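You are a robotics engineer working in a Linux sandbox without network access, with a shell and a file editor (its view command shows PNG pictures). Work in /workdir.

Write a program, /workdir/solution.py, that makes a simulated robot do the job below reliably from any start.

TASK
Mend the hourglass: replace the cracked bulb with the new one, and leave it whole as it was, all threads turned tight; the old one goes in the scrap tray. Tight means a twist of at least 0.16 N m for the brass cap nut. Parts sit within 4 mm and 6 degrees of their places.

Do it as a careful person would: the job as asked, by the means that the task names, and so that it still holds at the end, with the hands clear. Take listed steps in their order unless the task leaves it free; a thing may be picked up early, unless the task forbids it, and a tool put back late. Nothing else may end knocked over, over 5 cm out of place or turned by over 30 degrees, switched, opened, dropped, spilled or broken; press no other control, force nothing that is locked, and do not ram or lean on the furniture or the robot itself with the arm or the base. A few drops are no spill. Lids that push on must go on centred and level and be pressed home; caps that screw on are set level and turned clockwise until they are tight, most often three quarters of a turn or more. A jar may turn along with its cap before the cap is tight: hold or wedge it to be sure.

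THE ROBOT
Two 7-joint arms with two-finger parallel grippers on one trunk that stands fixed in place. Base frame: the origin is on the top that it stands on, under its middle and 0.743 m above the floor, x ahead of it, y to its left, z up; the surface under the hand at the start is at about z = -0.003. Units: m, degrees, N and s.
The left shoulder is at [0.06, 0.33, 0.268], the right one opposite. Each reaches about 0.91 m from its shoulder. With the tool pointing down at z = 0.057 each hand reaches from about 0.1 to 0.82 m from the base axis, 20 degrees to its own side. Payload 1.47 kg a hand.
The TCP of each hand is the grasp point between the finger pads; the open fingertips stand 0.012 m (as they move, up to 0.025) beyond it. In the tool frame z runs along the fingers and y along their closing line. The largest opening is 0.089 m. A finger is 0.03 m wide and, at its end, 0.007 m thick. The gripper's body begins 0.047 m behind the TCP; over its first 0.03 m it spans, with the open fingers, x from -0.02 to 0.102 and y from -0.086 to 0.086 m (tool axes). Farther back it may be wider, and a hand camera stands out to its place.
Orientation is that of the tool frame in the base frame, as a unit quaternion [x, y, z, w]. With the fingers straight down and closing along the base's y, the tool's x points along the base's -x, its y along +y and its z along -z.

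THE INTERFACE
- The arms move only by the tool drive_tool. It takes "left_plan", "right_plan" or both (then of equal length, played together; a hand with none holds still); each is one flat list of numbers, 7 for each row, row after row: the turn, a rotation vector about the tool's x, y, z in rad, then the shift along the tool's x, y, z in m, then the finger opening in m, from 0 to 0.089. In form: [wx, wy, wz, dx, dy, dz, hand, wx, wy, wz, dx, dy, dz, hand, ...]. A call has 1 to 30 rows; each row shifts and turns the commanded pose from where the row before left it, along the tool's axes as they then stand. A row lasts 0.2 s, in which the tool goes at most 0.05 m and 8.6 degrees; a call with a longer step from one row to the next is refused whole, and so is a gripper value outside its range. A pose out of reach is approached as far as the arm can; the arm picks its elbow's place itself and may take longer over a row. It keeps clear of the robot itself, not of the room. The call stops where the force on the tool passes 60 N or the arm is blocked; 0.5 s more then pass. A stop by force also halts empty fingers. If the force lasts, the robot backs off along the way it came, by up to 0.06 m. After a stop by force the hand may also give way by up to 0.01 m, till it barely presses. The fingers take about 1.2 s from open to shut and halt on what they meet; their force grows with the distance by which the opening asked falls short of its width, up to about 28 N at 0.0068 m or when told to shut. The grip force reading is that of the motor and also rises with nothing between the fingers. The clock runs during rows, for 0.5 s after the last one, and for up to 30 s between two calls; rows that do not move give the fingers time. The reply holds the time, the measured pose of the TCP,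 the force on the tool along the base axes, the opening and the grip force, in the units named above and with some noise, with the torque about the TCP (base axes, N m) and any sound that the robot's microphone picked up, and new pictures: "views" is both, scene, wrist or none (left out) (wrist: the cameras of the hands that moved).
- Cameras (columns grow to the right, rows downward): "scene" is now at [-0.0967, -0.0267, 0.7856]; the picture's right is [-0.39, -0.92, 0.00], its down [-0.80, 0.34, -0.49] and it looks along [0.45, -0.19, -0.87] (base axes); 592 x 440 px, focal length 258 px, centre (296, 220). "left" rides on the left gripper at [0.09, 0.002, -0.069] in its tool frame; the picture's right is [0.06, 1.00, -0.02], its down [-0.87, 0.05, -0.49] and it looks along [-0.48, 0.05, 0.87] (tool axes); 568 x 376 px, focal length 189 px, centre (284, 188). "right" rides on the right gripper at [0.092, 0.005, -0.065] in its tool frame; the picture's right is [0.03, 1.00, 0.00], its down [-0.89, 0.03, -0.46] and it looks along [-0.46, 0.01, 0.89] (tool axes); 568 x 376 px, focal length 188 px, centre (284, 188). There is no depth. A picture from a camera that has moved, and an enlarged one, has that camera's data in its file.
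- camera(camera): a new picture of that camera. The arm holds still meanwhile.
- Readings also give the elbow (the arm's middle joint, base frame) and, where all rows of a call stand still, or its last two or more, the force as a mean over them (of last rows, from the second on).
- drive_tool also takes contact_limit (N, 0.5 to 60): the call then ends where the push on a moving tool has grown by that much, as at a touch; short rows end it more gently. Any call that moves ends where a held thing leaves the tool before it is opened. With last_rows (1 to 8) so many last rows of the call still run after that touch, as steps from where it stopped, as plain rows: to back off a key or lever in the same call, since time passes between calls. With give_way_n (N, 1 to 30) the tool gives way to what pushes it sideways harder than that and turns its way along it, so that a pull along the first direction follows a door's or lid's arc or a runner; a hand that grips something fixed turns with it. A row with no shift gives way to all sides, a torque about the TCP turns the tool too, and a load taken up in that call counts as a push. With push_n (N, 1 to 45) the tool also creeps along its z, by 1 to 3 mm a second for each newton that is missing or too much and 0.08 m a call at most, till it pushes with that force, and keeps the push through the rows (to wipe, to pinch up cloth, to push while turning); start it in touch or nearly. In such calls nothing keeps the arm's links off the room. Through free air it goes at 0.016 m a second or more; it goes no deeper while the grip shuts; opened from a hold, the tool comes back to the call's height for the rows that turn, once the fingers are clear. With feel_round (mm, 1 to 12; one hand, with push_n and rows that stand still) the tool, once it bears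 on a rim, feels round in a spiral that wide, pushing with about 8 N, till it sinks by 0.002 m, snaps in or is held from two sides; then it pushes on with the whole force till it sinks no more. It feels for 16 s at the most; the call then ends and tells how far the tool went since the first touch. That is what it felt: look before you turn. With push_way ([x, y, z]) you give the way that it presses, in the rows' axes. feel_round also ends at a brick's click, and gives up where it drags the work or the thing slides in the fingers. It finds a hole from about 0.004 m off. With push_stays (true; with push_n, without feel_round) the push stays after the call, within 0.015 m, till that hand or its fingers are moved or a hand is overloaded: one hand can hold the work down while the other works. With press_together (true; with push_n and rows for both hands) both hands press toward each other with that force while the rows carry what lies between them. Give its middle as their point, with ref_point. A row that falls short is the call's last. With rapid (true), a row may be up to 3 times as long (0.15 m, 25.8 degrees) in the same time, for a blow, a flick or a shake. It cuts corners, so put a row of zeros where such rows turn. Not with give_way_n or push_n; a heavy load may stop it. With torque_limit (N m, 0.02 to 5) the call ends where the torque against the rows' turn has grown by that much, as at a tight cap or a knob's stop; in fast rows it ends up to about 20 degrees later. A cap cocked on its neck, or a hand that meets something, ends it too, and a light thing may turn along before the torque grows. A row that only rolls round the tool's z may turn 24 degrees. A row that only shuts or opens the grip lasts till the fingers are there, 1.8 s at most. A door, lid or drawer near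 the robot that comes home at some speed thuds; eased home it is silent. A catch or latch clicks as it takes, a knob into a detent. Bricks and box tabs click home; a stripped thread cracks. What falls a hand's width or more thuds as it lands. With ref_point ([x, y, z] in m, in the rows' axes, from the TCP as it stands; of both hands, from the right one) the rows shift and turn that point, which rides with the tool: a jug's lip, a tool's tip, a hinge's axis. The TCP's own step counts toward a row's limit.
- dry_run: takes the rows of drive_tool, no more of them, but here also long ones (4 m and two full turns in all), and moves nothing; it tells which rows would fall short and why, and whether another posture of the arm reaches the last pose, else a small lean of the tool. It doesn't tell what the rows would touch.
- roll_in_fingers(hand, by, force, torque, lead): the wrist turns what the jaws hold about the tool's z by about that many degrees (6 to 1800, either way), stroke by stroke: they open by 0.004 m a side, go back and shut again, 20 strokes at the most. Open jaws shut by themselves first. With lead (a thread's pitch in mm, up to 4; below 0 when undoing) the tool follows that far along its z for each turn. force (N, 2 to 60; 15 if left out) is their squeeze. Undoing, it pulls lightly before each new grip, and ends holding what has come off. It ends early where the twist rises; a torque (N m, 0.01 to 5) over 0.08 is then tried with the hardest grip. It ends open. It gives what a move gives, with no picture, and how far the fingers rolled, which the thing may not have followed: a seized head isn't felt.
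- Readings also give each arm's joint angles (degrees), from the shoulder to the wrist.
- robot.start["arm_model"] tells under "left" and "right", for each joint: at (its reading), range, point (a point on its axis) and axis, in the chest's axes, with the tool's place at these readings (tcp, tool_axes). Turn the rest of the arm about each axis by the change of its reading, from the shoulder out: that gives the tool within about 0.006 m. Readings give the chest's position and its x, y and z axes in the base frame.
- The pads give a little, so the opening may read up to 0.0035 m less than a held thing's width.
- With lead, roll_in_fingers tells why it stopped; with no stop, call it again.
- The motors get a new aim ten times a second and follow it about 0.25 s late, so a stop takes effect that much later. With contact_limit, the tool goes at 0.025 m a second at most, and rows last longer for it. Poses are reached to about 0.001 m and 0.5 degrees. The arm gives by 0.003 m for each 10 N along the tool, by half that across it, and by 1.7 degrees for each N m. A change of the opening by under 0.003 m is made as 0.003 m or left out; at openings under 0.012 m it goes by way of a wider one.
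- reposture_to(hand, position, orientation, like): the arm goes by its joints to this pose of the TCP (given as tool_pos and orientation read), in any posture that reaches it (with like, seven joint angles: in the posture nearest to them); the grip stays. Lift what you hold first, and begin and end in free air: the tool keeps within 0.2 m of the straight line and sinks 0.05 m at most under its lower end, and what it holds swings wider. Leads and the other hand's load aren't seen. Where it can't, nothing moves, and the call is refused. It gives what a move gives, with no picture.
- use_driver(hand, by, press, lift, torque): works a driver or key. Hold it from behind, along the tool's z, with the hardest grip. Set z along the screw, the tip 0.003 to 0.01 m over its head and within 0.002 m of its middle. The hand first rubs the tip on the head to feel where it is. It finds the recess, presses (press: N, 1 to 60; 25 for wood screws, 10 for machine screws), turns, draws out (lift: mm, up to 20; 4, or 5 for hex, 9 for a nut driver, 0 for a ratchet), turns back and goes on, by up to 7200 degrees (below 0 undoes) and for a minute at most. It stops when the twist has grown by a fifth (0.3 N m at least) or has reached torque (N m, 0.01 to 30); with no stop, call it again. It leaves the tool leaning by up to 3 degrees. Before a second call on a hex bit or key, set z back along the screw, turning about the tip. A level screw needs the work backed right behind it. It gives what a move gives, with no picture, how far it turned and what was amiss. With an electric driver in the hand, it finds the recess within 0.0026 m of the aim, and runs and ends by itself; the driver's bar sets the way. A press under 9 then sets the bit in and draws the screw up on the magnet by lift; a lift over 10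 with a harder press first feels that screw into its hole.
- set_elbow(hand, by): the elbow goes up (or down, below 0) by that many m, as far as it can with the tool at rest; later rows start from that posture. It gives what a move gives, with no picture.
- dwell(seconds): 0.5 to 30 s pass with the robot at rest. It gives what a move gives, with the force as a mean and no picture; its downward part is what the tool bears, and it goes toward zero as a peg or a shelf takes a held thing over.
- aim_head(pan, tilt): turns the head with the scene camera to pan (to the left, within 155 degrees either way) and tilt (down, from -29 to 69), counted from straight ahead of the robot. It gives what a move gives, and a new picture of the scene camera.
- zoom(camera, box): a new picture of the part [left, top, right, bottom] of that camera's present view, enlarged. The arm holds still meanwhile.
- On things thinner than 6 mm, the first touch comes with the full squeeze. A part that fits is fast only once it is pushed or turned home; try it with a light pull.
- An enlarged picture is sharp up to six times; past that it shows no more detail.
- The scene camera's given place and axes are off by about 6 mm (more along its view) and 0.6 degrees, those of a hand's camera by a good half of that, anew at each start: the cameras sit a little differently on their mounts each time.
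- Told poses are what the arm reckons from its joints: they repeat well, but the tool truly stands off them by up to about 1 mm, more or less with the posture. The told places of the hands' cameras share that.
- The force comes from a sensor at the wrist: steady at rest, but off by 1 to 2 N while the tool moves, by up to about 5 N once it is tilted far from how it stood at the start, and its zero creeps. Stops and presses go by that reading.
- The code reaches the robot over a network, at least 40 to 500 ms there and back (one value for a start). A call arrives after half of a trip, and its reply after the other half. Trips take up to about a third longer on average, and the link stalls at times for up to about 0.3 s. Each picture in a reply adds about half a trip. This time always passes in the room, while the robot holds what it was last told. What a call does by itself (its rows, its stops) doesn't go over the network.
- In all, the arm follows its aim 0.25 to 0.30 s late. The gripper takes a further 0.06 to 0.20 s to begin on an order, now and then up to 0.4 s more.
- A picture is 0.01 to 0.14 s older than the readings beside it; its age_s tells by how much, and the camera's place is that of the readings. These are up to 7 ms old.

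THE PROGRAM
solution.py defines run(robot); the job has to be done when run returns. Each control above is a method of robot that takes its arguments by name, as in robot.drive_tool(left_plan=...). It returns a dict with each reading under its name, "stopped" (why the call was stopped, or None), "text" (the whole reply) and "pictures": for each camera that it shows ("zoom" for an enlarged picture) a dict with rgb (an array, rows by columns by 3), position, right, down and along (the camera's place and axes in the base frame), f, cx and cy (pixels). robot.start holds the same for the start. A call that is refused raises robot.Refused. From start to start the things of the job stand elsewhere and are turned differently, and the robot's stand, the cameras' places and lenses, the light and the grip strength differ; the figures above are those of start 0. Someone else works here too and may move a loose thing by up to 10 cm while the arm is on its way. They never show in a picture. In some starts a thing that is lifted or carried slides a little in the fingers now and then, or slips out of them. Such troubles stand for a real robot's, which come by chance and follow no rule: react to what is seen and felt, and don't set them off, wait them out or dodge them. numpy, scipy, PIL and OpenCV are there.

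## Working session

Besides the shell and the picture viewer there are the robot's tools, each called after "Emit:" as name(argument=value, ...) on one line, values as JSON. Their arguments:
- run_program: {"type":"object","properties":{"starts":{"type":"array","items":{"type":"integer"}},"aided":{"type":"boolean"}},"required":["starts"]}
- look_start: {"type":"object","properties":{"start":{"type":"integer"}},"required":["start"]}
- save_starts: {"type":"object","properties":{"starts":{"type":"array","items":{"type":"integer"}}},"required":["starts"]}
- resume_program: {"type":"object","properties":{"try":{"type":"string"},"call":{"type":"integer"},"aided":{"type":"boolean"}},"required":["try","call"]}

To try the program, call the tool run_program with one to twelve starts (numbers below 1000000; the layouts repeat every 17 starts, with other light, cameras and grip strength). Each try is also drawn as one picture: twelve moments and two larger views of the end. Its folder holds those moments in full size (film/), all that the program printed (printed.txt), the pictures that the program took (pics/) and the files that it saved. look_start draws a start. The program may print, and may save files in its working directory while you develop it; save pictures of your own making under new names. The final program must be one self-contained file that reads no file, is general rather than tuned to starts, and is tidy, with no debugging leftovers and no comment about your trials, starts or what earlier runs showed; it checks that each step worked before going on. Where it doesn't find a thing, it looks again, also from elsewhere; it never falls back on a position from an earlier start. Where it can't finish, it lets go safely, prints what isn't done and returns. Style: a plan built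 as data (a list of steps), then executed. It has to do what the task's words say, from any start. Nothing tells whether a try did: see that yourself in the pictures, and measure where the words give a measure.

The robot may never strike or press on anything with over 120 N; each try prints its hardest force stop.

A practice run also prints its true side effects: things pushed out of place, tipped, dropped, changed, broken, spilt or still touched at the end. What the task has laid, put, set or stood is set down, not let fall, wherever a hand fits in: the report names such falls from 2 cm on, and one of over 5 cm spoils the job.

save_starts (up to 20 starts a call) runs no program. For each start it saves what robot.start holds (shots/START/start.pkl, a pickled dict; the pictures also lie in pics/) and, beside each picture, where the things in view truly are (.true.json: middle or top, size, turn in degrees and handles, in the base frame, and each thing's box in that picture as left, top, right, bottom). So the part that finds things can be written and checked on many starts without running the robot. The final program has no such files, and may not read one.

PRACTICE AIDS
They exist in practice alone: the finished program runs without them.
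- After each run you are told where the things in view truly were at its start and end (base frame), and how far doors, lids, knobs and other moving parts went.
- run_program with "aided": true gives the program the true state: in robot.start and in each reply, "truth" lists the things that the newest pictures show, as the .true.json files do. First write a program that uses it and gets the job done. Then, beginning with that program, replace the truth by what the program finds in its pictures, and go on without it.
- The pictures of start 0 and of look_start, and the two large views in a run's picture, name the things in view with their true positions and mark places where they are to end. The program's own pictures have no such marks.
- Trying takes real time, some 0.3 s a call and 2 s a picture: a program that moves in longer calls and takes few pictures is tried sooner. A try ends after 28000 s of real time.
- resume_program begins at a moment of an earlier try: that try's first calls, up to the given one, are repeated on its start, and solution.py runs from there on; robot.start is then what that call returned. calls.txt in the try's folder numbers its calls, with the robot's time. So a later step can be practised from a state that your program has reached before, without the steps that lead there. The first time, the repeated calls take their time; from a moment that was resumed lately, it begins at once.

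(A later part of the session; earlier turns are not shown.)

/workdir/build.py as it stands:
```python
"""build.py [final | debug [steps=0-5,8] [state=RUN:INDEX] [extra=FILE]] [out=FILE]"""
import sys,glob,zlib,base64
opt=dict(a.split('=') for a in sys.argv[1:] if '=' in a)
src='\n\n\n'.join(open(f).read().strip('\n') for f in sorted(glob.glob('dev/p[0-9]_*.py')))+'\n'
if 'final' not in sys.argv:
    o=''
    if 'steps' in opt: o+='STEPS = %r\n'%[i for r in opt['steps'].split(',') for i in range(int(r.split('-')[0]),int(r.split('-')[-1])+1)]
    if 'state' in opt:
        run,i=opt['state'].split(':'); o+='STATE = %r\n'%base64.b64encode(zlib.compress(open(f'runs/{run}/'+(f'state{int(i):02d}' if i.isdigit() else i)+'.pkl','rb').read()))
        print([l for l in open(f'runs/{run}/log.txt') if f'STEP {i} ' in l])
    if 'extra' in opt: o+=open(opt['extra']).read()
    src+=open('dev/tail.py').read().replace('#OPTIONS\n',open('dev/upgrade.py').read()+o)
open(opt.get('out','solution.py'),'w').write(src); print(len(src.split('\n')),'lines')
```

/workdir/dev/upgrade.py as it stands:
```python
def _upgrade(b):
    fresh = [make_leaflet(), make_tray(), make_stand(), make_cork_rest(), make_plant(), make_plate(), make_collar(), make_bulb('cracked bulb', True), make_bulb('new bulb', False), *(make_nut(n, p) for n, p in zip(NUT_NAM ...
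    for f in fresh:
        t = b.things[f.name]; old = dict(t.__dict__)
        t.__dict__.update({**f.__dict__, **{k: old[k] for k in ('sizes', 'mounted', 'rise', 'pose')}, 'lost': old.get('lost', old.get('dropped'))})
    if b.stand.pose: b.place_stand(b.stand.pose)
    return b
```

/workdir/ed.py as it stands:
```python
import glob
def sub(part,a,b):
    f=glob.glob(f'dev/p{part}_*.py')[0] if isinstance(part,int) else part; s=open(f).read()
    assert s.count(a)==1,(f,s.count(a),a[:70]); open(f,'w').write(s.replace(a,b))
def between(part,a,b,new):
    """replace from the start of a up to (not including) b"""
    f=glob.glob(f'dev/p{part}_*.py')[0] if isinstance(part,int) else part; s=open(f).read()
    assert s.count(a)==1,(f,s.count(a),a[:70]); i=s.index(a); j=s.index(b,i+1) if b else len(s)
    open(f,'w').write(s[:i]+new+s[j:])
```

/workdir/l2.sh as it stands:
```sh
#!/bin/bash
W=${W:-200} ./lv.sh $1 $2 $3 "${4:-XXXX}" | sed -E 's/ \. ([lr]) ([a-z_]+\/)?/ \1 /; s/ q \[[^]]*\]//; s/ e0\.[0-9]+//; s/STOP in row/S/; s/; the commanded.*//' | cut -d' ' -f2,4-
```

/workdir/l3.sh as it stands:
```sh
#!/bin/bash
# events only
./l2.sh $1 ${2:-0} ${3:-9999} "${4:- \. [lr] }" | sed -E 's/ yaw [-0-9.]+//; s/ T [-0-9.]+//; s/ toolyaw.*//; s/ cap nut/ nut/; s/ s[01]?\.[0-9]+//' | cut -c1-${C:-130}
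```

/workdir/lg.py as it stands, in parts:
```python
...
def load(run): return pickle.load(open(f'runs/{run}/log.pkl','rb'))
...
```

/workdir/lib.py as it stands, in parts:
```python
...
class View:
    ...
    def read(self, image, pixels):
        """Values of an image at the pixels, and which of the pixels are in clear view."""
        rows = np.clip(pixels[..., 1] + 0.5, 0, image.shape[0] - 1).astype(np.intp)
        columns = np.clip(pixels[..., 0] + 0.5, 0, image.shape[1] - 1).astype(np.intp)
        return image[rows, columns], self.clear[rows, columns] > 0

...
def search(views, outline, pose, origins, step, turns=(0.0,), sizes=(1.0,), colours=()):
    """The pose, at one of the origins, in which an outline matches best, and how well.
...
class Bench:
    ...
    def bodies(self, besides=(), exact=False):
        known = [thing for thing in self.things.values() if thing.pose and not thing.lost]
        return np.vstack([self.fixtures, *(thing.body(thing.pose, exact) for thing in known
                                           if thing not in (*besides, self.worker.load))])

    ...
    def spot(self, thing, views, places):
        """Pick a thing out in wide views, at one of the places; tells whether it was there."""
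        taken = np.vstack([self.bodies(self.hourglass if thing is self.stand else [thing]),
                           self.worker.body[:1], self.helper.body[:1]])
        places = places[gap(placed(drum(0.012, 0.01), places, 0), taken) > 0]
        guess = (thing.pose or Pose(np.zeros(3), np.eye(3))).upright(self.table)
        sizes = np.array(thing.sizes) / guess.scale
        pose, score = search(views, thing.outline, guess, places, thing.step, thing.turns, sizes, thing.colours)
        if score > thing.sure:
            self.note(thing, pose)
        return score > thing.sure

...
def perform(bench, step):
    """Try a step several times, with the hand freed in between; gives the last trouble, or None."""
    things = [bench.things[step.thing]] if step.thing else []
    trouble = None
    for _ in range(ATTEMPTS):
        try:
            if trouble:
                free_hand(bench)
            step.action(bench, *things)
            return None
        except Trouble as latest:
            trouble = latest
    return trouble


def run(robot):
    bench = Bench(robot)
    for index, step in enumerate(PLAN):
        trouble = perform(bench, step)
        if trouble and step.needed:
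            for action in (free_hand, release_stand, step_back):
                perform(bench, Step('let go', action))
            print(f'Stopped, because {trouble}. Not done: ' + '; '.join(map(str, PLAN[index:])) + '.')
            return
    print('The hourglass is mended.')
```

```bash
cd /workdir && python - <<'E'
import json,glob
f=sorted(glob.glob('shots/0/pics/*scene*.true.json')+glob.glob('shots/0/*scene*.true.json'))[0]
d=json.load(open(f)); d=d if isinstance(d,list) else d.get('things',d)
for t in d:
    if 'scrap' in t['name']: print(t)
E
grep -h DROP runs/015_start{0,1,2,3,5,7,11,12,14,15,16}/log.txt /dev/null | awk '{print}' | sed -E 's/from \[[^]]*\]//' | cut -c1-90 | grep -v "tilt 0 .*stand 0\.[1-9]" | grep -v "nut.*stand 0\.\(1[3-9]\|[2-9]\)"; grep -c DROP runs/015_start*/log.txt | tr '\n' ' '
```

```text
{'name': 'scrap', 'top': [0.243, 0.127, 0.001], 'size': [0.186, 0.123], 'yaw': -71.0}
{'name': 'scrap tray', 'centre': [0.243, 0.127, 0.013], 'size': [0.192, 0.13, 0.033], 'yaw': -71.0, 'tilt': 0, 'foot_top_z': [-0.003, 0.03], 'box': [166, 234, 243, 305]}
 200  417.4 DROP top plate  to [0.397, -0.524, 0.013] tilt 180 d 0.094 stand 0.145
 250  512.1 DROP cracked bulb  to [0.246, -0.039, 0.029] tilt 81 d 0.118 stand 0.374
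 279  559.3 DROP new bulb  to [0.437, -0.357, 0.022] tilt 90 d 0.101 stand 0.137
 248  530.2 DROP top plate  to [0.363, -0.118, 0.025] tilt 14 d 0.067 stand 0.123
 269  574.3 DROP cork collar  to [0.295, -0.157, 0.033] tilt 155 d 0.065 stand 0.046
 294  621.1 DROP cracked bulb  to [0.351, 0.047, 0.018] tilt 90 d 0.076 stand 0.253
  84  164.2 DROP first cap nut  to [0.376, -0.121, 0.187] tilt 0 d 0.077 stand 0.055
 157  392.2 DROP third cap nut  to [0.365, -0.073, 0.187] tilt 0 d 0.092 stand 0.060
 202  477.9 DROP cork collar  to [0.356, -0.014, -0.001] tilt 180 d 0.026 stand 0.112
 226  536.6 DROP cracked bulb  to [0.468, 0.446, 0.02] tilt 90 d 0.124 stand 0.585
 254  595.5 DROP new bulb  to [0.45, -0.205, 0.02] tilt 90 d 0.145 stand 0.145
 103  204.2 DROP first cap nut  to [0.361, -0.108, 0.002] tilt 180 d 0.047 stand 0.124
 238  473.4 DROP top plate  to [0.113, -0.105, 0.009] tilt 180 d 0.115 stand 0.176
 261  509.1 DROP cork collar  to [0.16, -0.204, -0.001] tilt 180 d 0.236 stand 0.107
 283  552.9 DROP cracked bulb  to [0.313, 0.276, 0.022] tilt 90 d 0.015 stand 0.470
 220  430.7 DROP cork collar  to [0.447, -0.06, -0.002] tilt 180 d 0.006 stand 0.190
 245  478.4 DROP cracked bulb  to [0.38, 0.205, 0.018] tilt 90 d 0.025 stand 0.185
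 200  406.1 DROP third cap nut  to [0.342, -0.094, 0.189] tilt 0 d 0.073 stand 0.053
 267  511.1 DROP cracked bulb  to [0.432, -0.073, 0.039] tilt 111 d 0.088 stand 0.079
 296  558.4 DROP new bulb  to [0.597, -0.261, 0.024] tilt 90 d 0.324 stand 0.324
 121  226.6 DROP second cap nut  to [0.231, 0.001, 0.18] tilt 0 d 0.077 stand 0.058
 192  348.1 DROP top plate  to [0.207, -0.054, 0.189] tilt 0 d 0.061 stand 0.005
 232  449.4 DROP cracked bulb  to [0.435, 0.271, 0.018] tilt 90 d 0.103 stand 0.160
 261  494.7 DROP new bulb  to [0.398, 0.184, 0.018] tilt 90 d 0.116 stand 0.085
 131  268.1 DROP second cap nut  to [0.19, -0.005, 0.186] tilt 0 d 0.085 stand 0.032
 202  408.7 DROP top plate  to [0.424, -0.073, 0.012] tilt 180 d 0.055 stand 0.218
 223  446.9 DROP cork collar  to [0.306, 0.16, 0.001] tilt 180 d 0.129 stand 0.208
 250  496.9 DROP cracked bulb  to [0.125, -0.007, 0.038] tilt 111 d 0.115 stand 0.088
 111  244.3 DROP first cap nut  to [0.239, -0.164, 0.162] tilt 0 d 0.084 stand 0.056
 178  392.7 DROP third cap nut  to [0.231, -0.234, 0.168] tilt 0 d 0.074 stand 0.053
runs/015_start0/log.txt:7 runs/015_start1/log.txt:6 runs/015_start10/log.txt:7 runs/015_start11/log.txt:7 runs/015_start12/log.txt:4 runs/015_start14/log.txt:7 runs/015_start15/log.txt:7 runs/015_start16/log.txt:3 runs/015_start2/log.txt:4 runs/015_start3/log.txt:7 runs/015_start5/log.txt:6 runs/015_start7/log.txt:7 
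```

```bash
cd /workdir && python - <<'E'
from ed import *
sub(6,"self.bodies(self.hourglass if thing is self.stand else [thing]),","self.bodies(self.hourglass if thing is self.stand else [thing, self.old_bulb]),")
sub(8,"""            return
    print('The hourglass is mended.')""","""            return
        if trouble:
            print(f'Could not {step}, because {trouble}.')
    print('The hourglass is mended.')""")
E
python build.py final out=lib.py; python build.py debug
```

```text
1937 lines
2060 lines
```

Emit:
run_program(starts=[0,4,6,7,8,10,13,14,27,1], aided=true)

```text
start 0: the program ran to its end; ended at 487 s after 237 calls; force stops 0; side effects: none; picture: runs/022_start0/film.png
truly, at the start (base frame, m): hourglass stand middle [0.311, -0.408, 0.088], turned -111.0 degrees; new bulb middle [0.336, -0.179, 0.066], turned 14.0 degrees; walnut top plate middle [0.311, -0.408, 0.176], turned -111.0 degrees; brass cap nut middle [0.361, -0.427, 0.18], turned -111.0 degrees; brass cap nut middle [0.303, -0.355, 0.18], turned -111.0 degrees; brass cap nut middle [0.27, -0.441, 0.18], turned -111.0 degrees; cracked bulb middle [0.311, -0.408, 0.087], turned -111.0 degrees; scrap top [0.243, 0.127, 0.001], turned -71.0 degrees; cork rest middle [0.252, -0.048, 0.005], turned -81.0 degrees; leaflet middle [0.573, -0.045, 0.124], turned -68.0 degrees; scrap tray middle [0.243, 0.127, 0.013], turned -71.0 degrees
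truly, at the end (base frame, m): hourglass stand middle [0.307, -0.408, 0.088], turned -111.0 degrees; new bulb middle [0.336, -0.179, 0.066], turned 14.0 degrees; cork collar middle [0.275, -0.6, 0.002], turned 158.0 degrees; walnut top plate middle [0.44, -0.3, 0.013], turned -105.0 degrees; brass cap nut middle [0.456, -0.51, 0.005], turned 43.0 degrees; brass cap nut middle [0.47, -0.434, 0.005], turned 111.0 degrees; brass cap nut middle [0.381, -0.57, 0.005], turned 56.0 degrees; cracked bulb middle [0.307, -0.408, 0.087], turned -111.0 degrees; scrap top [0.243, 0.127, 0.001], turned -71.0 degrees; drilled log middle [0.221, 0.803, 0.03], turned -84.0 degrees; cane bundle middle [0.136, 0.793, 0.029], turned -84.0 degrees
T224 the right arm fell short (out of reach)
T227 the right arm fell short (out of reach)
T230 the right arm fell short (out of reach)
T233 the right arm fell short (out of reach)
T236 the right arm fell short (out of reach)
Stopped, because the right arm fell short (out of reach). Not done: put the cracked bulb in the scrap tray; see that the cracked bulb stays in the tray; put in the new bulb; put on the cork collar; put on the top plate; screw on the first cap nut; screw on the second cap nut; screw on the third cap nut; hold the stand; tighten the first cap nut; tighten the second cap nut; tighten the third cap nut; let go of the stand; put the hourglass back in its place; take the hands away.

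start 4: the program ran to its end; ended at 1102 s after 548 calls; force stops 0; side effects: none; picture: runs/022_start4/film.png
truly, at the start (base frame, m): 
truly, at the end (base frame, m): 
The hourglass is mended.

start 6: the program ran to its end; ended at 1063 s after 599 calls; force stops 0; side effects: none; picture: runs/022_start6/film.png
truly, at the start (base frame, m): hourglass stand middle [0.162, 0.108, 0.081], turned -69.0 degrees; new bulb middle [0.328, 0.286, 0.06], turned 122.0 degrees; walnut top plate middle [0.162, 0.108, 0.169], turned -69.0 degrees; brass cap nut middle [0.211, 0.127, 0.173], turned -69.0 degrees; brass cap nut middle [0.12, 0.141, 0.173], turned -69.0 degrees; brass cap nut middle [0.154, 0.056, 0.173], turned -69.0 degrees; scrap top [0.28, 0.475, -0.005], turned -90.0 degrees; leaflet middle [0.482, 0.275, 0.119], turned -93.0 degrees; cork rest middle [0.313, 0.204, -0.001], turned -88.0 degrees; scrap tray middle [0.28, 0.475, 0.007], turned -90.0 degrees
truly, at the end (base frame, m): hourglass stand middle [0.162, 0.106, 0.081], turned -69.0 degrees; new bulb middle [0.161, 0.105, 0.08], turned -123.0 degrees; cork collar middle [0.162, 0.104, 0.147], turned -69.0 degrees; walnut top plate middle [0.162, 0.106, 0.169], turned -68.0 degrees; brass cap nut middle [0.211, 0.125, 0.173], turned 29.0 degrees; brass cap nut middle [0.12, 0.139, 0.173], turned -180.0 degrees; brass cap nut middle [0.154, 0.054, 0.173], turned 112.0 degrees; cracked bulb middle [0.286, 0.47, 0.064], turned 0.0 degrees; scrap top [0.28, 0.475, -0.005], turned -90.0 degrees; leaflet middle [0.482, 0.275, 0.119], turned -93.0 degrees; cork rest middle [0.313, 0.204, -0.001], turned -88.0 degrees; aloe plant middle [0.597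, -0.257, 0.139], turned -95.0 degrees
The hourglass is mended.

start 7: the program ran to its end; ended at 1172 s after 630 calls; force stops 0; side effects: none; picture: runs/022_start7/film.png
truly, at the start (base frame, m): hourglass stand middle [0.288, 0.044, 0.083], turned -69.0 degrees; new bulb middle [0.358, 0.288, 0.062], turned 169.0 degrees; walnut top plate middle [0.288, 0.044, 0.172], turned -69.0 degrees; brass cap nut middle [0.338, 0.063, 0.177], turned -69.0 degrees; brass cap nut middle [0.247, 0.078, 0.177], turned -69.0 degrees; brass cap nut middle [0.28, -0.008, 0.177], turned -69.0 degrees; cracked bulb middle [0.288, 0.044, 0.083], turned -69.0 degrees; scrap top [0.238, 0.472, -0.003], turned -85.0 degrees; leaflet middle [0.535, 0.27, 0.121], turned -86.0 degrees; cork rest middle [0.247, 0.248, 0.001], turned 89.0 degrees; scrap tray middle [0.238, 0.472, 0.008], turned -85.0 degrees; aloe plant middle [0.602, -0.261, 0.14], turned -91.0 degrees
truly, at the end (base frame, m): hourglass stand middle [0.29, 0.043, 0.083], turned -70.0 degrees; new bulb middle [0.291, 0.043, 0.083], turned 171.0 degrees; cork collar middle [0.291, 0.043, 0.15], turned -84.0 degrees; walnut top plate middle [0.29, 0.043, 0.172], turned 50.0 degrees; brass cap nut middle [0.34, 0.061, 0.177], turned 103.0 degrees; brass cap nut middle [0.249, 0.078, 0.177], turned -50.0 degrees; brass cap nut middle [0.28, -0.009, 0.177], turned -106.0 degrees; cracked bulb middle [0.237, 0.471, 0.066], turned 7.0 degrees; scrap top [0.238, 0.472, -0.003], turned -85.0 degrees; leaflet middle [0.535, 0.27, 0.121], turned -86.0 degrees; cork rest middle [0.247, 0.248, 0.001], turned 89.0 degrees
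T348 the top plate slipped out of the fingers
The hourglass is mended.

start 8: the program ran to its end; ended at 1140 s after 613 calls; force stops 0; side effects: none; picture: runs/022_start8/film.png
truly, at the start (base frame, m): hourglass stand middle [0.159, -0.041, 0.077], turned -125.0 degrees; new bulb middle [0.103, 0.127, 0.056], turned -158.0 degrees; walnut top plate middle [0.159, -0.041, 0.161], turned -125.0 degrees; brass cap nut middle [0.201, -0.07, 0.165], turned -125.0 degrees; brass cap nut middle [0.163, 0.009, 0.165], turned -125.0 degrees; brass cap nut middle [0.113, -0.063, 0.165], turned -125.0 degrees; cracked bulb middle [0.159, -0.041, 0.076], turned -125.0 degrees; scrap top [0.237, 0.463, -0.005], turned -82.0 degrees; leaflet middle [0.543, 0.359, 0.13], turned -90.0 degrees; cork rest middle [0.235, 0.285, -0.002], turned -62.0 degrees
truly, at the end (base frame, m): hourglass stand middle [0.159, -0.041, 0.077], turned -125.0 degrees; new bulb middle [0.159, -0.042, 0.076], turned -160.0 degrees; walnut top plate middle [0.159, -0.041, 0.161], turned -125.0 degrees; brass cap nut middle [0.201, -0.07, 0.165], turned 22.0 degrees; brass cap nut middle [0.163, 0.009, 0.165], turned 23.0 degrees; brass cap nut middle [0.113, -0.063, 0.165], turned 42.0 degrees; cracked bulb middle [0.239, 0.47, 0.06], turned 5.0 degrees; scrap top [0.237, 0.463, -0.005], turned -82.0 degrees; leaflet middle [0.543, 0.359, 0.13], turned -90.0 degrees; aloe plant middle [0.569, -0.25, 0.138], turned -93.0 degrees; cork rest middle [0.235, 0.285, -0.002], turned -62.0 degrees
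The hourglass is mended.

start 10: the program ran to its end; ended at 1178 s after 631 calls; force stops 0; side effects: none; picture: runs/022_start10/film.png
truly, at the start (base frame, m): hourglass stand middle [0.321, -0.139, 0.09], turned -66.0 degrees; new bulb middle [0.258, 0.085, 0.068], turned 100.0 degrees; walnut top plate middle [0.321, -0.139, 0.182], turned -66.0 degrees; brass cap nut middle [0.371, -0.117, 0.187], turned -66.0 degrees; brass cap nut middle [0.276, -0.107, 0.187], turned -66.0 degrees; brass cap nut middle [0.315, -0.194, 0.187], turned -66.0 degrees; cracked bulb middle [0.321, -0.139, 0.089], turned -66.0 degrees; scrap top [0.297, 0.377, 0.0], turned -80.0 degrees; leaflet middle [0.519, 0.193, 0.133], turned -90.0 degrees; cork rest middle [0.31, 0.176, 0.004], turned -116.0 degrees
truly, at the end (base frame, m): hourglass stand middle [0.323, -0.139, 0.09], turned -69.0 degrees; new bulb middle [0.324, -0.139, 0.089], turned 113.0 degrees; cork collar middle [0.324, -0.14, 0.159], turned -56.0 degrees; walnut top plate middle [0.323, -0.14, 0.182], turned -69.0 degrees; brass cap nut middle [0.375, -0.119, 0.187], turned -139.0 degrees; brass cap nut middle [0.28, -0.105, 0.187], turned -28.0 degrees; brass cap nut middle [0.315, -0.194, 0.187], turned -126.0 degrees; cracked bulb middle [0.299, 0.373, 0.072], turned -4.0 degrees; scrap top [0.297, 0.377, 0.0], turned -80.0 degrees; aloe plant middle [0.636, -0.33, 0.143], turned -91.0 degrees; leaflet middle [0.519, 0.193, 0.133], turned -90.0 degrees; scrap tray middle [0.297, 0.377, 0.012], turned -80.0 degrees
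The hourglass is mended.

start 13: the program ran to its end; ended at 1089 s after 615 calls; force stops 0; side effects: none; picture: runs/022_start13/film.png
truly, at the start (base frame, m): hourglass stand middle [0.282, -0.145, 0.082], turned -146.0 degrees; new bulb middle [0.115, -0.048, 0.061], turned 4.0 degrees; walnut top plate middle [0.282, -0.145, 0.168], turned -146.0 degrees; brass cap nut middle [0.311, -0.188, 0.173], turned -146.0 degrees; brass cap nut middle [0.305, -0.098, 0.173], turned -146.0 degrees; brass cap nut middle [0.23, -0.149, 0.173], turned -146.0 degrees; cracked bulb middle [0.282, -0.145, 0.081], turned -146.0 degrees; scrap top [0.267, 0.211, -0.003], turned -108.0 degrees; leaflet middle [0.572, 0.002, 0.124], turned -82.0 degrees; cork rest middle [0.323, 0.012, 0.001], turned -117.0 degrees; scrap tray middle [0.267, 0.211, 0.008], turned -108.0 degrees
truly, at the end (base frame, m): hourglass stand middle [0.282, -0.147, 0.082], turned -146.0 degrees; new bulb middle [0.282, -0.147, 0.081], turned -38.0 degrees; cork collar middle [0.281, -0.147, 0.146], turned -146.0 degrees; walnut top plate middle [0.281, -0.148, 0.168], turned -146.0 degrees; brass cap nut middle [0.311, -0.19, 0.173], turned -61.0 degrees; brass cap nut middle [0.304, -0.1, 0.173], turned -78.0 degrees; brass cap nut middle [0.23, -0.15, 0.173], turned -64.0 degrees; cracked bulb middle [0.262, 0.206, 0.064], turned -62.0 degrees; scrap top [0.267, 0.211, -0.003], turned -108.0 degrees; aloe plant middle [0.603, -0.53, 0.14], turned -93.0 degrees; scrap tray middle [0.267, 0.211, 0.008], turned -108.0 degrees
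T531 the other hand does not get to the base
The hourglass is mended.

start 14: the program ran to its end; ended at 1070 s after 575 calls; force stops 0; side effects: none; picture: runs/022_start14/film.png
truly, at the start (base frame, m): hourglass stand middle [0.316, 0.166, 0.079], turned -58.0 degrees; new bulb middle [0.336, 0.278, 0.059], turned -79.0 degrees; walnut top plate middle [0.316, 0.166, 0.161], turned -58.0 degrees; brass cap nut middle [0.358, 0.192, 0.165], turned -58.0 degrees; brass cap nut middle [0.273, 0.189, 0.165], turned -58.0 degrees; brass cap nut middle [0.318, 0.117, 0.165], turned -58.0 degrees; cracked bulb middle [0.316, 0.166, 0.078], turned -58.0 degrees; leaflet middle [0.581, 0.314, 0.123], turned -78.0 degrees; scrap tray middle [0.204, 0.521, 0.011], turned -100.0 degrees
truly, at the end (base frame, m): hourglass stand middle [0.317, 0.166, 0.079], turned -58.0 degrees; new bulb middle [0.317, 0.165, 0.078], turned -161.0 degrees; walnut top plate middle [0.317, 0.166, 0.161], turned -58.0 degrees; brass cap nut middle [0.358, 0.192, 0.165], turned 38.0 degrees; brass cap nut middle [0.273, 0.189, 0.165], turned 45.0 degrees; brass cap nut middle [0.319, 0.117, 0.165], turned -30.0 degrees; cracked bulb middle [0.202, 0.518, 0.063], turned 143.0 degrees; scrap top [0.204, 0.521, -0.001], turned -100.0 degrees; leaflet middle [0.581, 0.314, 0.123], turned -78.0 degrees
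The hourglass is mended.

start 27: the program ran to its end; ended at 1371 s after 622 calls; force stops 0; side effects: none; picture: runs/022_start27/film.png
truly, at the start (base frame, m): hourglass stand middle [0.321, -0.139, 0.09], turned -66.0 degrees; new bulb middle [0.258, 0.085, 0.068], turned 100.0 degrees; walnut top plate middle [0.321, -0.139, 0.182], turned -66.0 degrees; brass cap nut middle [0.371, -0.117, 0.187], turned -66.0 degrees; brass cap nut middle [0.276, -0.107, 0.187], turned -66.0 degrees; brass cap nut middle [0.315, -0.194, 0.187], turned -66.0 degrees; cracked bulb middle [0.321, -0.139, 0.089], turned -66.0 degrees; scrap top [0.297, 0.377, 0.0], turned -80.0 degrees; leaflet middle [0.519, 0.193, 0.133], turned -90.0 degrees; cork rest middle [0.31, 0.176, 0.004], turned -116.0 degrees
truly, at the end (base frame, m): hourglass stand middle [0.321, -0.14, 0.09], turned -66.0 degrees; new bulb middle [0.322, -0.14, 0.089], turned 115.0 degrees; cork collar middle [0.322, -0.14, 0.159], turned -66.0 degrees; walnut top plate middle [0.32, -0.14, 0.182], turned -66.0 degrees; brass cap nut middle [0.371, -0.117, 0.187], turned -62.0 degrees; brass cap nut middle [0.276, -0.108, 0.187], turned -21.0 degrees; brass cap nut middle [0.315, -0.195, 0.187], turned 95.0 degrees; cracked bulb middle [0.299, 0.374, 0.072], turned -8.0 degrees; scrap top [0.297, 0.377, 0.0], turned -80.0 degrees; leaflet middle [0.519, 0.193, 0.133], turned -90.0 degrees; scrap tray middle [0.297, 0.377, 0.012], turned -80.0 degrees
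The hourglass is mended.

start 1: the program ran to its end; ended at 1536 s after 732 calls; force stops 0; side effects: none; picture: runs/022_start1/film.png
truly, at the start (base frame, m): hourglass stand middle [0.237, -0.2, 0.078], turned -133.0 degrees; new bulb middle [0.378, -0.035, 0.058], turned -2.0 degrees; walnut top plate middle [0.237, -0.2, 0.158], turned -133.0 degrees; brass cap nut middle [0.272, -0.233, 0.162], turned -133.0 degrees; brass cap nut middle [0.248, -0.153, 0.162], turned -133.0 degrees; brass cap nut middle [0.191, -0.214, 0.162], turned -133.0 degrees; cracked bulb middle [0.237, -0.2, 0.077], turned -133.0 degrees; scrap top [0.288, 0.203, -0.001], turned -109.0 degrees; cork rest middle [0.308, -0.03, 0.003], turned -81.0 degrees; leaflet middle [0.566, -0.065, 0.12], turned -106.0 degrees
truly, at the end (base frame, m): hourglass stand middle [0.237, -0.201, 0.078], turned -134.0 degrees; new bulb middle [0.236, -0.201, 0.077], turned -25.0 degrees; cork collar middle [0.236, -0.201, 0.138], turned -26.0 degrees; walnut top plate middle [0.237, -0.202, 0.158], turned -134.0 degrees; brass cap nut middle [0.272, -0.234, 0.162], turned -96.0 degrees; brass cap nut middle [0.248, -0.154, 0.162], turned -86.0 degrees; brass cap nut middle [0.19, -0.214, 0.162], turned -83.0 degrees; cracked bulb middle [0.287, 0.206, 0.062], turned -64.0 degrees; scrap top [0.288, 0.203, -0.001], turned -109.0 degrees; aloe plant middle [0.607, -0.551, 0.143], turned -94.0 degrees; leaflet middle [0.566, -0.065, 0.12], turned -106.0 degrees; cork rest middle [0.308, -0.03, 0.003], turned -81.0 degrees; scrap tray middle [0.288, 0.203, 0.01], turned -109.0 degrees
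T349 the left arm fell short (out of reach)
T351 the left arm fell short (out of reach)
T354 the left arm fell short (out of reach)
T356 the robot refused reposture_to (it found no way there; nothing moved)
T357 the robot refused reposture_to (it found no way there; nothing moved)
T358 the robot refused reposture_to (it found no way there; nothing moved)
The hourglass is mended.
```

```bash
cd /workdir; awk '$1>=219 && $1<=227' runs/022_start0/log.txt | cut -c1-330; echo; awk '$1>=343 && $1<=364' runs/022_start1/log.txt | cut -c1-300; echo; ./l3.sh 022_start7 330 420
```

```text
 219  448.5   . r rise/follow/move 6 [ 0.277  -0.5985  0.2745] tw-1 F [0.6, 0.3, -0.6] T 0.0 w 0.0495 e0.55 q [-21, -29, -25, 134, -12, 73, 12]
 220  450.9   . r straighten/straighten/reposture 0 [ 0.2759 -0.5986  0.2746] tw-0 F [0.5, 0.3, -0.3] T 0.0 w 0.0495 e0.56 q [-51, -26, 0, 134, 0, 72, 0]
 221  457.9   . r travel/follow/move 30 [0.3898 0.1504 0.2957] tw-6 F [0.4, 0.5, -1.2] T 0.01 w 0.0876 e0.51 q [21, 28, 48, 77, -21, 84, 18]
 222  459.2   . r travel/follow/move 3 [0.3026 0.2264 0.2952] tw-6 F [0.3, 0.2, -0.4] T 0.0 w 0.0876 e0.49 q [35, 36, 51, 68, -27, 88, 21]
 224  461.9   . r travel/follow/move 11 [0.1373 0.1321 0.2977] tw32 F [0.9, 0.8, -0.7] T 0.0 w 0.0876 e0.56 q [2, -8, 74, 108, 8, 75, -38]
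 224  461.9 TEXT ['right hand out of reach, approached as far as the arm can: row 8 (row 8: the arm would meet the other arm; short by 0.0 m and 14.0 degrees)']
 224  461.9 TROUBLE the right arm fell short (out of reach)
 225  464.3   . r travel/follow/move 8 [0.3034 0.2275 0.2963] tw-7 F [0.5, 0.4, -0.6] T 0.0 w 0.0876 e0.49 q [35, 36, 50, 67, -26, 88, 20]
 227  466.9   . r travel/follow/move 11 [0.1383 0.1319 0.2971] tw32 F [1.0, 0.3, -1.0] T 0.0 w 0.0876 e0.56 q [2, -9, 74, 108, 9, 75, -40]
 227  466.9 TEXT ['right hand out of reach, approached as far as the arm can: row 7 (row 7: the arm would meet the other arm; short by 0.0 m and 13.0 degrees)']
 227  466.9 TROUBLE the right arm fell short (out of reach)

 343  729.7   . l reach_for/settle/move 1 [ 0.3953 -0.1204  0.0373] tw-152 F [0.0, 0.1, 0.4] T 0.0 w 0.0464 e0.32 q [175, -78, -97, 101, -80, 81, -111]
 344  729.7 fit match cork collar 0.82 [ 0.3948 -0.1207 -0.0051] y-33.3 t0.0 s0.931 moved [-0.  -0.1  0. ] err [-0.2 -0.7 -0.1] yaw 3.7 tilt 0
 345  731.9   . l pick/reach_for/creep 4 [ 0.395  -0.1205  0.0218] tw-152 F [0.2, 0.0, 0.2] T -0.01 w 0.0464 e0.30 q [175, -82, -96, 100, -83, 82, -110]
 346  733.8   . l put_in/pick/close_on 2 [ 0.395  -0.12    0.0213] tw-152 F [0.0, 0.5, 0.5] T 0.0 w 0.0327 e0.30 q [175, -82, -96, 101, -83, 82, -110]
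 347  733.8 inhand grip cork collar err [ 0.1 -0.1 -0.1] yaw 3.7 tilt 0 toolyaw 155
 348  736.5   . l put_in/pick/creep 7 [ 0.3954 -0.12    0.0426] tw-152 F [-0.1, 0.2, 0.3] T 0.01 w 0.0327 e0.31 q [175, -80, -94, 100, -81, 84, -111]
 349  738.4   . l travel/follow/move 17 [ 0.3963 -0.1191  0.2008] tw-152 F [-0.2, 0.4, -0.2] T 0.0 w 0.0327 e0.41 q [176, -60, -89, 93, -60, 89, -117]
 349  738.4 TEXT ['left hand out of reach, approached as far as the arm can: row 5 (row 5: joint 1 at its end (1 is at the shoulder); short by 0.011 m and 0.0 degrees)']
 349  738.4 TROUBLE the left arm fell short (out of reach)
 350  740.8   . l <module>/free_hand/creep 7 [ 0.3991 -0.1186  0.2214] tw-152 F [0.1, 0.4, 0.0] T 0.0 w 0.0327 e0.43 q [176, -57, -89, 91, -58, 90, -118]
 351  741.9   . l rise/follow/move 2 [ 0.399  -0.1185  0.2213] tw-152 F [0.2, 0.3, 0.1] T 0.0 w 0.0327 e0.43 q [175, -58, -89, 91, -58, 89, -118]
 351  741.9 TEXT ['left hand out of reach, approached as far as the arm can: row 1 (row 1: joint 1 at its end (1 is at the shoulder); short by 0.027 m and 0.0 degrees)']
 351  741.9 TROUBLE the left arm fell short (out of reach)
 352  744.1   . l <module>/free_hand/creep 7 [ 0.4005 -0.1178  0.2404] tw-152 F [-0.4, 0.1, -0.2] T -0.01 w 0.0327 e0.44 q [176, -54, -90, 90, -54, 89, -120]
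 353  745.1   . l rise/follow/move 1 [ 0.4024 -0.1157  0.2525] tw-151 F [-0.1, 0.2, 0.0] T 0.0 w 0.0327 e0.46 q [176, -47, -95, 89, -47, 86, -123]
 353  745.1 TEXT ['left hand out of reach, approached as far as the arm can: row 1 (row 1: joint 1 at its end (1 is at the shoulder); short by 0.023 m and 1.0 degrees)']
 354  746.2   . l rise/follow/move 1 [ 0.4028 -0.115   0.2572] tw-152 F [0.0, 0.5, -0.3] T 0.0 w 0.0327 e0.45 q [175, -52, -90, 88, -52, 91, -120]
 354  746.2 TEXT ['left hand out of reach, approached as far as the arm can: row 1 (row 1: joint 1 at its end (1 is at the shoulder); short by 0.019 m and 1.0 degrees)']
 354  746.2 TROUBLE the left arm fell short (out of reach)
 355  748.6   . l <module>/free_hand/creep 7 [ 0.4052 -0.1134  0.2759] tw-151 F [0.0, 0.1, 0.2] T 0.0 w 0.0327 e0.45 q [176, -50, -90, 86, -51, 92, -121]
 356  748.6 REFUSED reposture_to ['straighten', 'straighten', 'reposture'] it found no way there; nothing moved
 356  748.6 TROUBLE the robot refused reposture_to (it found no way there; nothing moved)
 357  748.6 REFUSED reposture_to ['straighten', 'straighten', 'reposture'] it found no way there; nothing moved
 357  748.6 TROUBLE the robot refused reposture_to (it found no way there; nothing moved)
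 358  748.6 REFUSED reposture_to ['straighten', 'straighten', 'reposture'] it found no way there; nothing moved
 358  748.6 TROUBLE the robot refused reposture_to (it found no way there; nothing moved)
 359  754.0   . l travel/follow/move 17 [0.4107 0.0292 0.0386] tw-80 F [-0.1, 0.4, 0.4] T 0.0 w 0.0327 e0.46 q [154, -45, -110, 126, -58, 52, -40]
 360  755.1   . l lower/settle/move 1 [0.4107 0.0305 0.0416] tw-80 F [0.2, 0.2, 0.3] T 0.01 w 0.0327 e0.46 q [153, -45, -110, 126, -57, 52, -41]
 361  756.1   . l lower/settle/move 1 [0.4093 0.0292 0.0416] tw-80 F [-0.1, 0.3, 0.5] T 0.0 w 0.0327 e0.46 q [153, -45, -110, 126, -57, 52, -41]
 362  757.2   . l lower/settle/move 1 [0.4104 0.0305 0.0405] tw-80 F [-0.2, 0.2, 0.4] T 0.01 w 0.0327 e0.46 q [153, -45, -110, 126, -57, 52, -41]
 363  761.0   . l set_down/lower/creep 22 [0.4098 0.0298 0.0211] tw-80 F [0.0, 0.2, 0.6] T -0.01 w 0.0327 e0.45 q [155, -47, -113, 126, -60, 50, -39] STOP in row 15 (left hand): the force on the tool changed by as much as was asked; the commanded pose now lies on the row's lin
 364  762.3   . l set_down/lower/creep 8 [0.4099 0.0299 0.0211] tw-80 F [0.0, 0.3, 0.6] T 0.0 w 0.0327 e0.45 q [155, -47, -113, 126, -60, 50, -39] STOP in row 2 (left hand): the force on the tool changed by as much as was asked; the commanded pose now lies on the row's line
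 364  762.3 lowered -0.2

333 fit match stand .49 [ .2878 .0437 -.008 ] y23.0 t0.0 moved [ .2 -.2 -.5] err [-.2 -.3 -1. ] tilt 0
339 fit match top plate .57 [ .4851 -.0598 -.0079] y63.9 t0.0 moved [-.4 .1 -.4] err [ .1 .2 -.9] tilt 0
342 fit match top plate .65 [ .4858 -.0596 -.0075] y63.8 t0.0 moved [.7 .2 . ] err [ .8 .4 -.5] tilt 0
345 fit pick top plate .65 [ .4855 -.0589 -.0075] y64.0 t0.0 moved [.4 .8 . ] err [ .5 .1 -.5] tilt 0
346 inhand grip top plate err [ .1 -.1 -.5] tilt 0
348 TROUBLE the top plate slipped out of the fingers
354 sight top plate .74 [ .4846 -.0595 -.0075] t0
362 fit match top plate .59 [ .4843 -.0628 -.0075] y-53.0 t0.0 moved [-. -.4 . ] err [ .3 .2 -.5] tilt 0
362 examine top plate True .61 [ .4843 -.0628 -.0075] t0 h-127 err [ .3 .2 -.5] tilt 0
366 fit match stand .48 [ .2881 .0437 -.008 ] y23.1 t0.0 moved [ .2 . -.5] err [ .1 -.3 -1. ] tilt 0
372 fit match top plate .59 [ .4843 -.0625 -.0078] y-53.0 t0.0 moved [-.1 .3 -.3] err [ .3 .5 -.8] tilt 0
375 fit match top plate .66 [ .4846 -.0624 -.0075] y-52.9 t0.0 moved [.4 . . ] err [ .6 .6 -.5] tilt 0
378 fit pick top plate .63 [ .485 -.0626 -.0075] y-53.0 t0.0 moved [ .7 -.1 . ] err [ 1. .4 -.5] tilt 0
379 inhand grip top plate err [ .3 .3 -.5] tilt 0
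384 lowered .3
385 inhand down top plate err [-.4 -.7 -.3] tilt 0
391 fit match top plate .59 [.2885 .0435 .1552] y22.9 t0.0 moved [ .4 -.1 -.2] err [-.5 -.5 -.8] tilt 0
391 STEP 14 screw on the first nut real 985
395 fit match stand .50 [ .2883 .0436 -.0076] y22.9 t0.0 moved [ .2 -.1 -.1] err [ .3 -.4 -.6] tilt 0
399 fit match first nut .53 [ .3803 -.106 -.0073] y-163.9 t0.0 moved [ .2 -.3 .2] err [ .3 -. -.3] tilt 0
401 fit match first nut .49 [ .3803 -.1059 -.0075] y-163.9 t0.0 moved [-.1 .2 . ] err [ .3 .1 -.5] tilt 0
407 inhand grip first nut err [ .3 .8 -.5] tilt 0
412 lowered 1.2
413 inhand down first nut err [.2 .2 .4] tilt 0
418 fit match stand .50 [ .2885 .0434 -.0075] y22.6 t0.0 moved [ .2 -.2 . ] err [ .5 -.6 -.5] tilt 0 | rise 4.1 err [ .4 .3 -1.1] 
```

```bash
cd /workdir && awk '$1>=322 && $1<=343' runs/022_start1/log.txt | grep -v " fit " | sed -E 's/F \[.*w /w /' | cut -c1-200; cat > q1.py <<'E'
import re,sys,glob,numpy as np
for f in sorted(glob.glob(f'runs/{sys.argv[1]}_*/log.txt')):
    Q=[];n=0
    for l in open(f):
        m=re.search(r' q (\[[^]]*\])',l)
        if m and 'hold_stand' not in l and 'release' not in l and 'choose' not in l: Q.append(eval(m[1])+[int(l.split()[0])])
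    Q=np.array(Q); t=open(f).read()
    print(f[5:-8],'max|q|',np.abs(Q[:,:7]).max(0),'n>70',(np.abs(Q[:,2])>70).sum(),'at',Q[np.abs(Q[:,2]).argmax(),7],'TEXT',t.count(' TEXT '),'SOUND',t.count('SOUND'),'repost',t.count('straighten/reposture'), t.split()[-1])
E
python q1.py 022
```

```text
 322  692.7   . l rise/follow/move 2 [ 0.2646 -0.1927  0.2011] tw-33 w 0.0604 e0.53 q [46, 20, 26, 97, -10, 65, -27]
 323  693.9   . l rise/follow/move 2 [ 0.2639 -0.1916  0.2755] tw-33 w 0.0604 e0.53 q [46, 18, 27, 88, -8, 76, -28]
 324  695.5   . l straighten/straighten/reposture 0 [ 0.2647 -0.1925  0.2742] tw-33 w 0.0604 e0.53 q [67, 17, 2, 88, -1, 75, -33]
 325  697.1   . l travel/follow/move 4 [ 0.2648 -0.1927  0.237 ] tw-88 w 0.0604 e0.53 q [60, 18, 10, 93, -3, 69, -86]
 327  700.5   . l travel/follow/move 10 [ 0.2645 -0.1927  0.2357] tw88 w 0.0604 e0.53 q [77, 17, -10, 94, 3, 69, 86]
 328  700.5 STEP 12 put on the cork collar real 1019
 329  702.8   . l travel/follow/move 2 [ 0.2646 -0.1927  0.2355] tw88 w 0.0505 e0.53 q [77, 17, -10, 94, 3, 69, 86]
 331  706.1   . l travel/follow/move 10 [ 0.2644 -0.1927  0.2355] tw-96 w 0.0505 e0.53 q [62, 18, 8, 94, -3, 69, -94]
 333  709.4   . l travel/follow/move 3 [ 0.2646 -0.1926  0.2353] tw-88 w 0.0505 e0.53 q [62, 18, 8, 94, -3, 69, -86]
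 335  712.7   . l travel/follow/move 10 [ 0.2647 -0.1927  0.2354] tw88 w 0.0505 e0.53 q [79, 18, -12, 94, 4, 69, 85]
 337  715.6   . l travel/follow/move 7 [ 0.3948 -0.1197  0.1404] tw88 w 0.0505 e0.52 q [68, 23, -16, 103, 8, 56, 83]
 339  723.1   . l travel/follow/move 30 [0.4808 0.1523 0.1401] tw-96 w 0.0505 e0.53 q [125, -26, -97, 126, -31, 55, -73]
 340  725.8   . l travel/follow/move 8 [ 0.3948 -0.1196  0.1405] tw-96 w 0.0505 e0.41 q [175, -59, -98, 98, -60, 79, -60]
 342  728.7   . l travel/follow/move 7 [ 0.3938 -0.1205  0.0375] tw-152 w 0.0464 e0.32 q [175, -78, -97, 101, -80, 81, -111]
 343  729.7   . l reach_for/settle/move 1 [ 0.3953 -0.1204  0.0373] tw-152 w 0.0464 e0.32 q [175, -78, -97, 101, -80, 81, -111]
022_start0 max|q| [ 80  65 103 160  49 102 153] n>70 8 at 231 TEXT 5 SOUND 0 repost 4 706
022_start1 max|q| [176  82 122 166  83 104 155] n>70 32 at 396 TEXT 4 SOUND 0 repost 13 2268
022_start10 max|q| [175  74 151 165  62 101 167] n>70 40 at 259 TEXT 0 SOUND 0 repost 14 1700
022_start13 max|q| [111  54  72 170  30 101 156] n>70 1 at 514 TEXT 0 SOUND 0 repost 11 1722
022_start14 max|q| [102  64  56 171  42 100 154] n>70 0 at 131 TEXT 0 SOUND 0 repost 12 1642
022_start27 max|q| [112  75 152 166  56  98 166] n>70 34 at 263 TEXT 0 SOUND 0 repost 13 1999
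022_start4 max|q| [151  47  77 162  44 100 158] n>70 11 at 430 TEXT 0 SOUND 0 repost 7 1651
022_start6 max|q| [129  74  64 166  42 104 152] n>70 0 at 358 TEXT 0 SOUND 0 repost 12 1644
022_start7 max|q| [ 96  59  59 172  46 107 153] n>70 0 at 261 TEXT 0 SOUND 0 repost 10 1784
022_start8 max|q| [103  65  67 176  48 102 153] n>70 0 at 257 TEXT 0 SOUND 0 repost 7 2002
```

```bash
cd /workdir && awk '$1>=226 && $1<=290' runs/022_start10/log.txt | grep -v " fit \|settle\|inhand\|creep" | sed -E 's/F \[.*w [0-9.]+//; s/ +/ /g; s/0\./\./g' | cut -d' ' -f2,5- | cut -c1-200
```

```text
226 l travel/follow/move 10 [ .322 -.1382 .2595] tw88 e.54 q [88, 13, -31, 97, 8, 71, 83]
228 l travel/follow/move 6 [ .3219 -.1378 .2165] tw27 e.54 q [84, 14, -26, 102, 7, 65, 22]
232 l scrap/pick/close_on 2 [ .3217 -.138 .1432] tw27 e.53 q [84, 19, -26, 109, 10, 54, 20]
235 l travel/follow/move 30 [.3318 .192 .3316] tw16 e.52 q [70, -41, -29, 130, -19, 88, 37]
236 l travel/follow/move 19 [.2981 .3741 .1445] tw16 e.43 q [40, -62, -49, 163, -45, 74, 54]
238 1.0
240 l set_down/_lg/let_go 2 [.298 .3741 .1261] tw16 e.44 q [40, -60, -52, 165, -47, 70, 54]
241 l rise/follow/move 2 [.2973 .3738 .1833] tw16 e.43 q [41, -64, -44, 159, -39, 80, 53]
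241 10 see that the cracked bulb stays in the tray real 700
242 l rise/follow/move 3 [.2967 .3737 .276 ] tw16 e.44 q [44, -63, -34, 146, -30, 93, 52]
243 l straighten/straighten/reposture 0 [.2973 .3741 .2745] tw16 e.50 q [-10, -49, 0, 148, 0, 81, 16]
244 l travel/follow/move 6 [.3267 .4806 .2957] tw46 e.54 q [-27, -34, -2, 136, -1, 78, 47]
246 l travel/follow/move 13 [.2977 .2633 .2963] tw-74 e.50 q [31, -48, -10, 144, -8, 84, -65]
247 scrap tray .29 [ .288 .4 -.0046] s1.05 err [-9. 23. -.6] yaw 3.0 tilt 0
248 l travel/follow/move 6 [.2968 .3743 .2182] tw-88 e.48 q [19, -53, -24, 156, -20, 75, -68]
250 l travel/follow/move 10 [.2975 .3739 .219 ] tw88 e.50 q [-26, -49, 13, 157, 10, 72, 78]
251 11 put in the new bulb real 712
252 l travel/follow/move 19 [ .324 -.1367 .2605] tw88 e.54 q [11, 20, 58, 97, -18, 73, 100]
254 l travel/follow/move 10 [ .3215 -.1371 .2591] tw-96 e.47 q [-2, 47, 90, 94, -47, 88, -66]
256 l rise/follow/move 1 [ .3211 -.138 .2752] tw-96 e.47 q [-1, 46, 91, 92, -46, 89, -66]
257 l travel/follow/move 8 [ .309 -.0121 .2955] tw-6 e.54 q [-49, 29, 117, 116, -26, 80, 16]
259 l travel/follow/move 11 [.309 .1785 .2964] tw91 e.51 q [-108, 44, 151, 137, -20, 83, 113]
260 new bulb .28 [ .256 .08 -.0046] s1.06 err [-2. -5. -.6] yaw 5.0 tilt 0
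261 l straighten/straighten/reposture 0 [.3092 .1793 .2951] tw91 e.49 q [-95, 50, 144, 137, -27, 88, 121]
262 l straighten/straighten/reposture 0 [.3093 .1793 .2952] tw91 e.49 q [-94, 50, 143, 137, -28, 88, 121]
263 l straighten/straighten/reposture 0 [.3094 .1793 .2951] tw91 e.48 q [-93, 51, 143, 137, -28, 88, 122]
264 l travel/follow/move 6 [.2563 .0804 .214 ] tw88 e.52 q [-79, 41, 138, 145, -28, 70, 113]
266 l travel/follow/move 10 [.2561 .0803 .2136] tw-96 e.38 q [-46, 74, 123, 141, -54, 96, -46]
268 l travel/follow/move 7 [.2574 .0864 .1703] tw0 e.46 q [-62, 55, 121, 149, -47, 74, 40]
274 l put_in/pick/close_on 2 [.2579 .0856 .1211] tw0 e.47 q [-60, 52, 113, 153, -53, 66, 41]
277 l travel/follow/move 21 [ .3218 -.1373 .3234] tw27 e.52 q [4, 27, 74, 86, -26, 86, 44]
280 -1.7
282 l put_in/_lg/let_go 2 [ .3224 -.1377 .1417] tw27 e.49 q [6, 36, 65, 107, -37, 62, 52]
283 l rise/follow/move 3 [ .322 -.137 .2237] tw27 e.51 q [2, 29, 71, 100, -29, 71, 47]
284 l rise/follow/move 2 [ .3212 -.1371 .2754] tw27 e.52 q [2, 28, 73, 94, -26, 79, 45]
285 l straighten/straighten/reposture 0 [ .3215 -.1371 .2746] tw27 e.55 q [58, 11, 3, 95, 0, 73, 27]
286 l travel/follow/move 5 [ .3229 -.1371 .2592] tw88 e.54 q [61, 12, 0, 97, 0, 71, 88]
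288 l travel/follow/move 10 [ .3227 -.1371 .2589] tw-96 e.54 q [49, 12, 13, 98, -3, 71, -94]
289 12 put on the cork collar real 777
290 l travel/follow/move 5 [ .4555 -.1053 .2622] tw-88 e.52 q [42, 23, 7, 82, -3, 76, -86]
```

```bash
cd /workdir && grep -h "spot scrap" runs/022_*/log.txt | sed -E 's/ +/ /g; s/\[[^]]*\] s/s/' | cut -d' ' -f2,7- | paste - - - | sed 's/ tilt 0//g' | cut -c1-200; python fp.py 022_start10 247 247 cols=2 w=568
```

```text
9 0.64 s1.05 	9 0.58 s0.95 err [ 8. -11. 2.] yaw -29.0	259 0.79 s1.05 err [-2. 3. -0.1] yaw -29.0
286 0.58 s1.05 err [ 0. 5. -0.1] yaw -29.0	8 0.57 s0.95 err [-1. 7. 1.] yaw -34.0	223 0.55 s1.05 err [ 1. -3. -0.6] yaw -26.0
247 0.29 s1.05 err [-9. 23. -0.6] yaw 30.0	8 0.55 s0.95 err [ 5. -7. 4.] yaw -30.0	209 0.65 s1.05 err [-5. -5. -0.8] yaw -30.0
236 0.49 s1.05 err [-3. -3. -0.8] yaw -30.0	9 0.37 s1.05 	201 0.65 s0.95 err [-2. -3. -0.5] yaw -30.0
225 0.52 s0.95 err [-0. -1. -0.5] yaw -30.0	8 0.53 s1.05 err [-1. -5. 1.] yaw -26.0	224 0.56 s1.05 err [ 1. -3. -0.4] yaw -26.0
251 0.34 s1.05 err [ 3. -1. -0.4] yaw 30.0	8 0.63 s1.05 	191 0.64 s1.05 err [ 5. -4. -0.8] yaw -33.0
214 0.51 s1.05 	9 0.43 s0.95 	229 0.61 s0.95 err [ 6. -5. -0.2] yaw 24.0
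252 0.45 s1.05 err [ 8. 9. -0.2] yaw 24.0	9 0.60 s0.95 	229 0.72 s0.95 err [ 0. -2. -0.5] yaw -29.0
252 0.55 s0.95 err [ 2. 0. -0.5] yaw -29.0	8 0.46 s0.95 	223 0.60 s0.95 err [1. 7. 0.5] yaw -32.0
248 0.48 s0.95 err [3. 9. 0.5] yaw -32.0		
2
```

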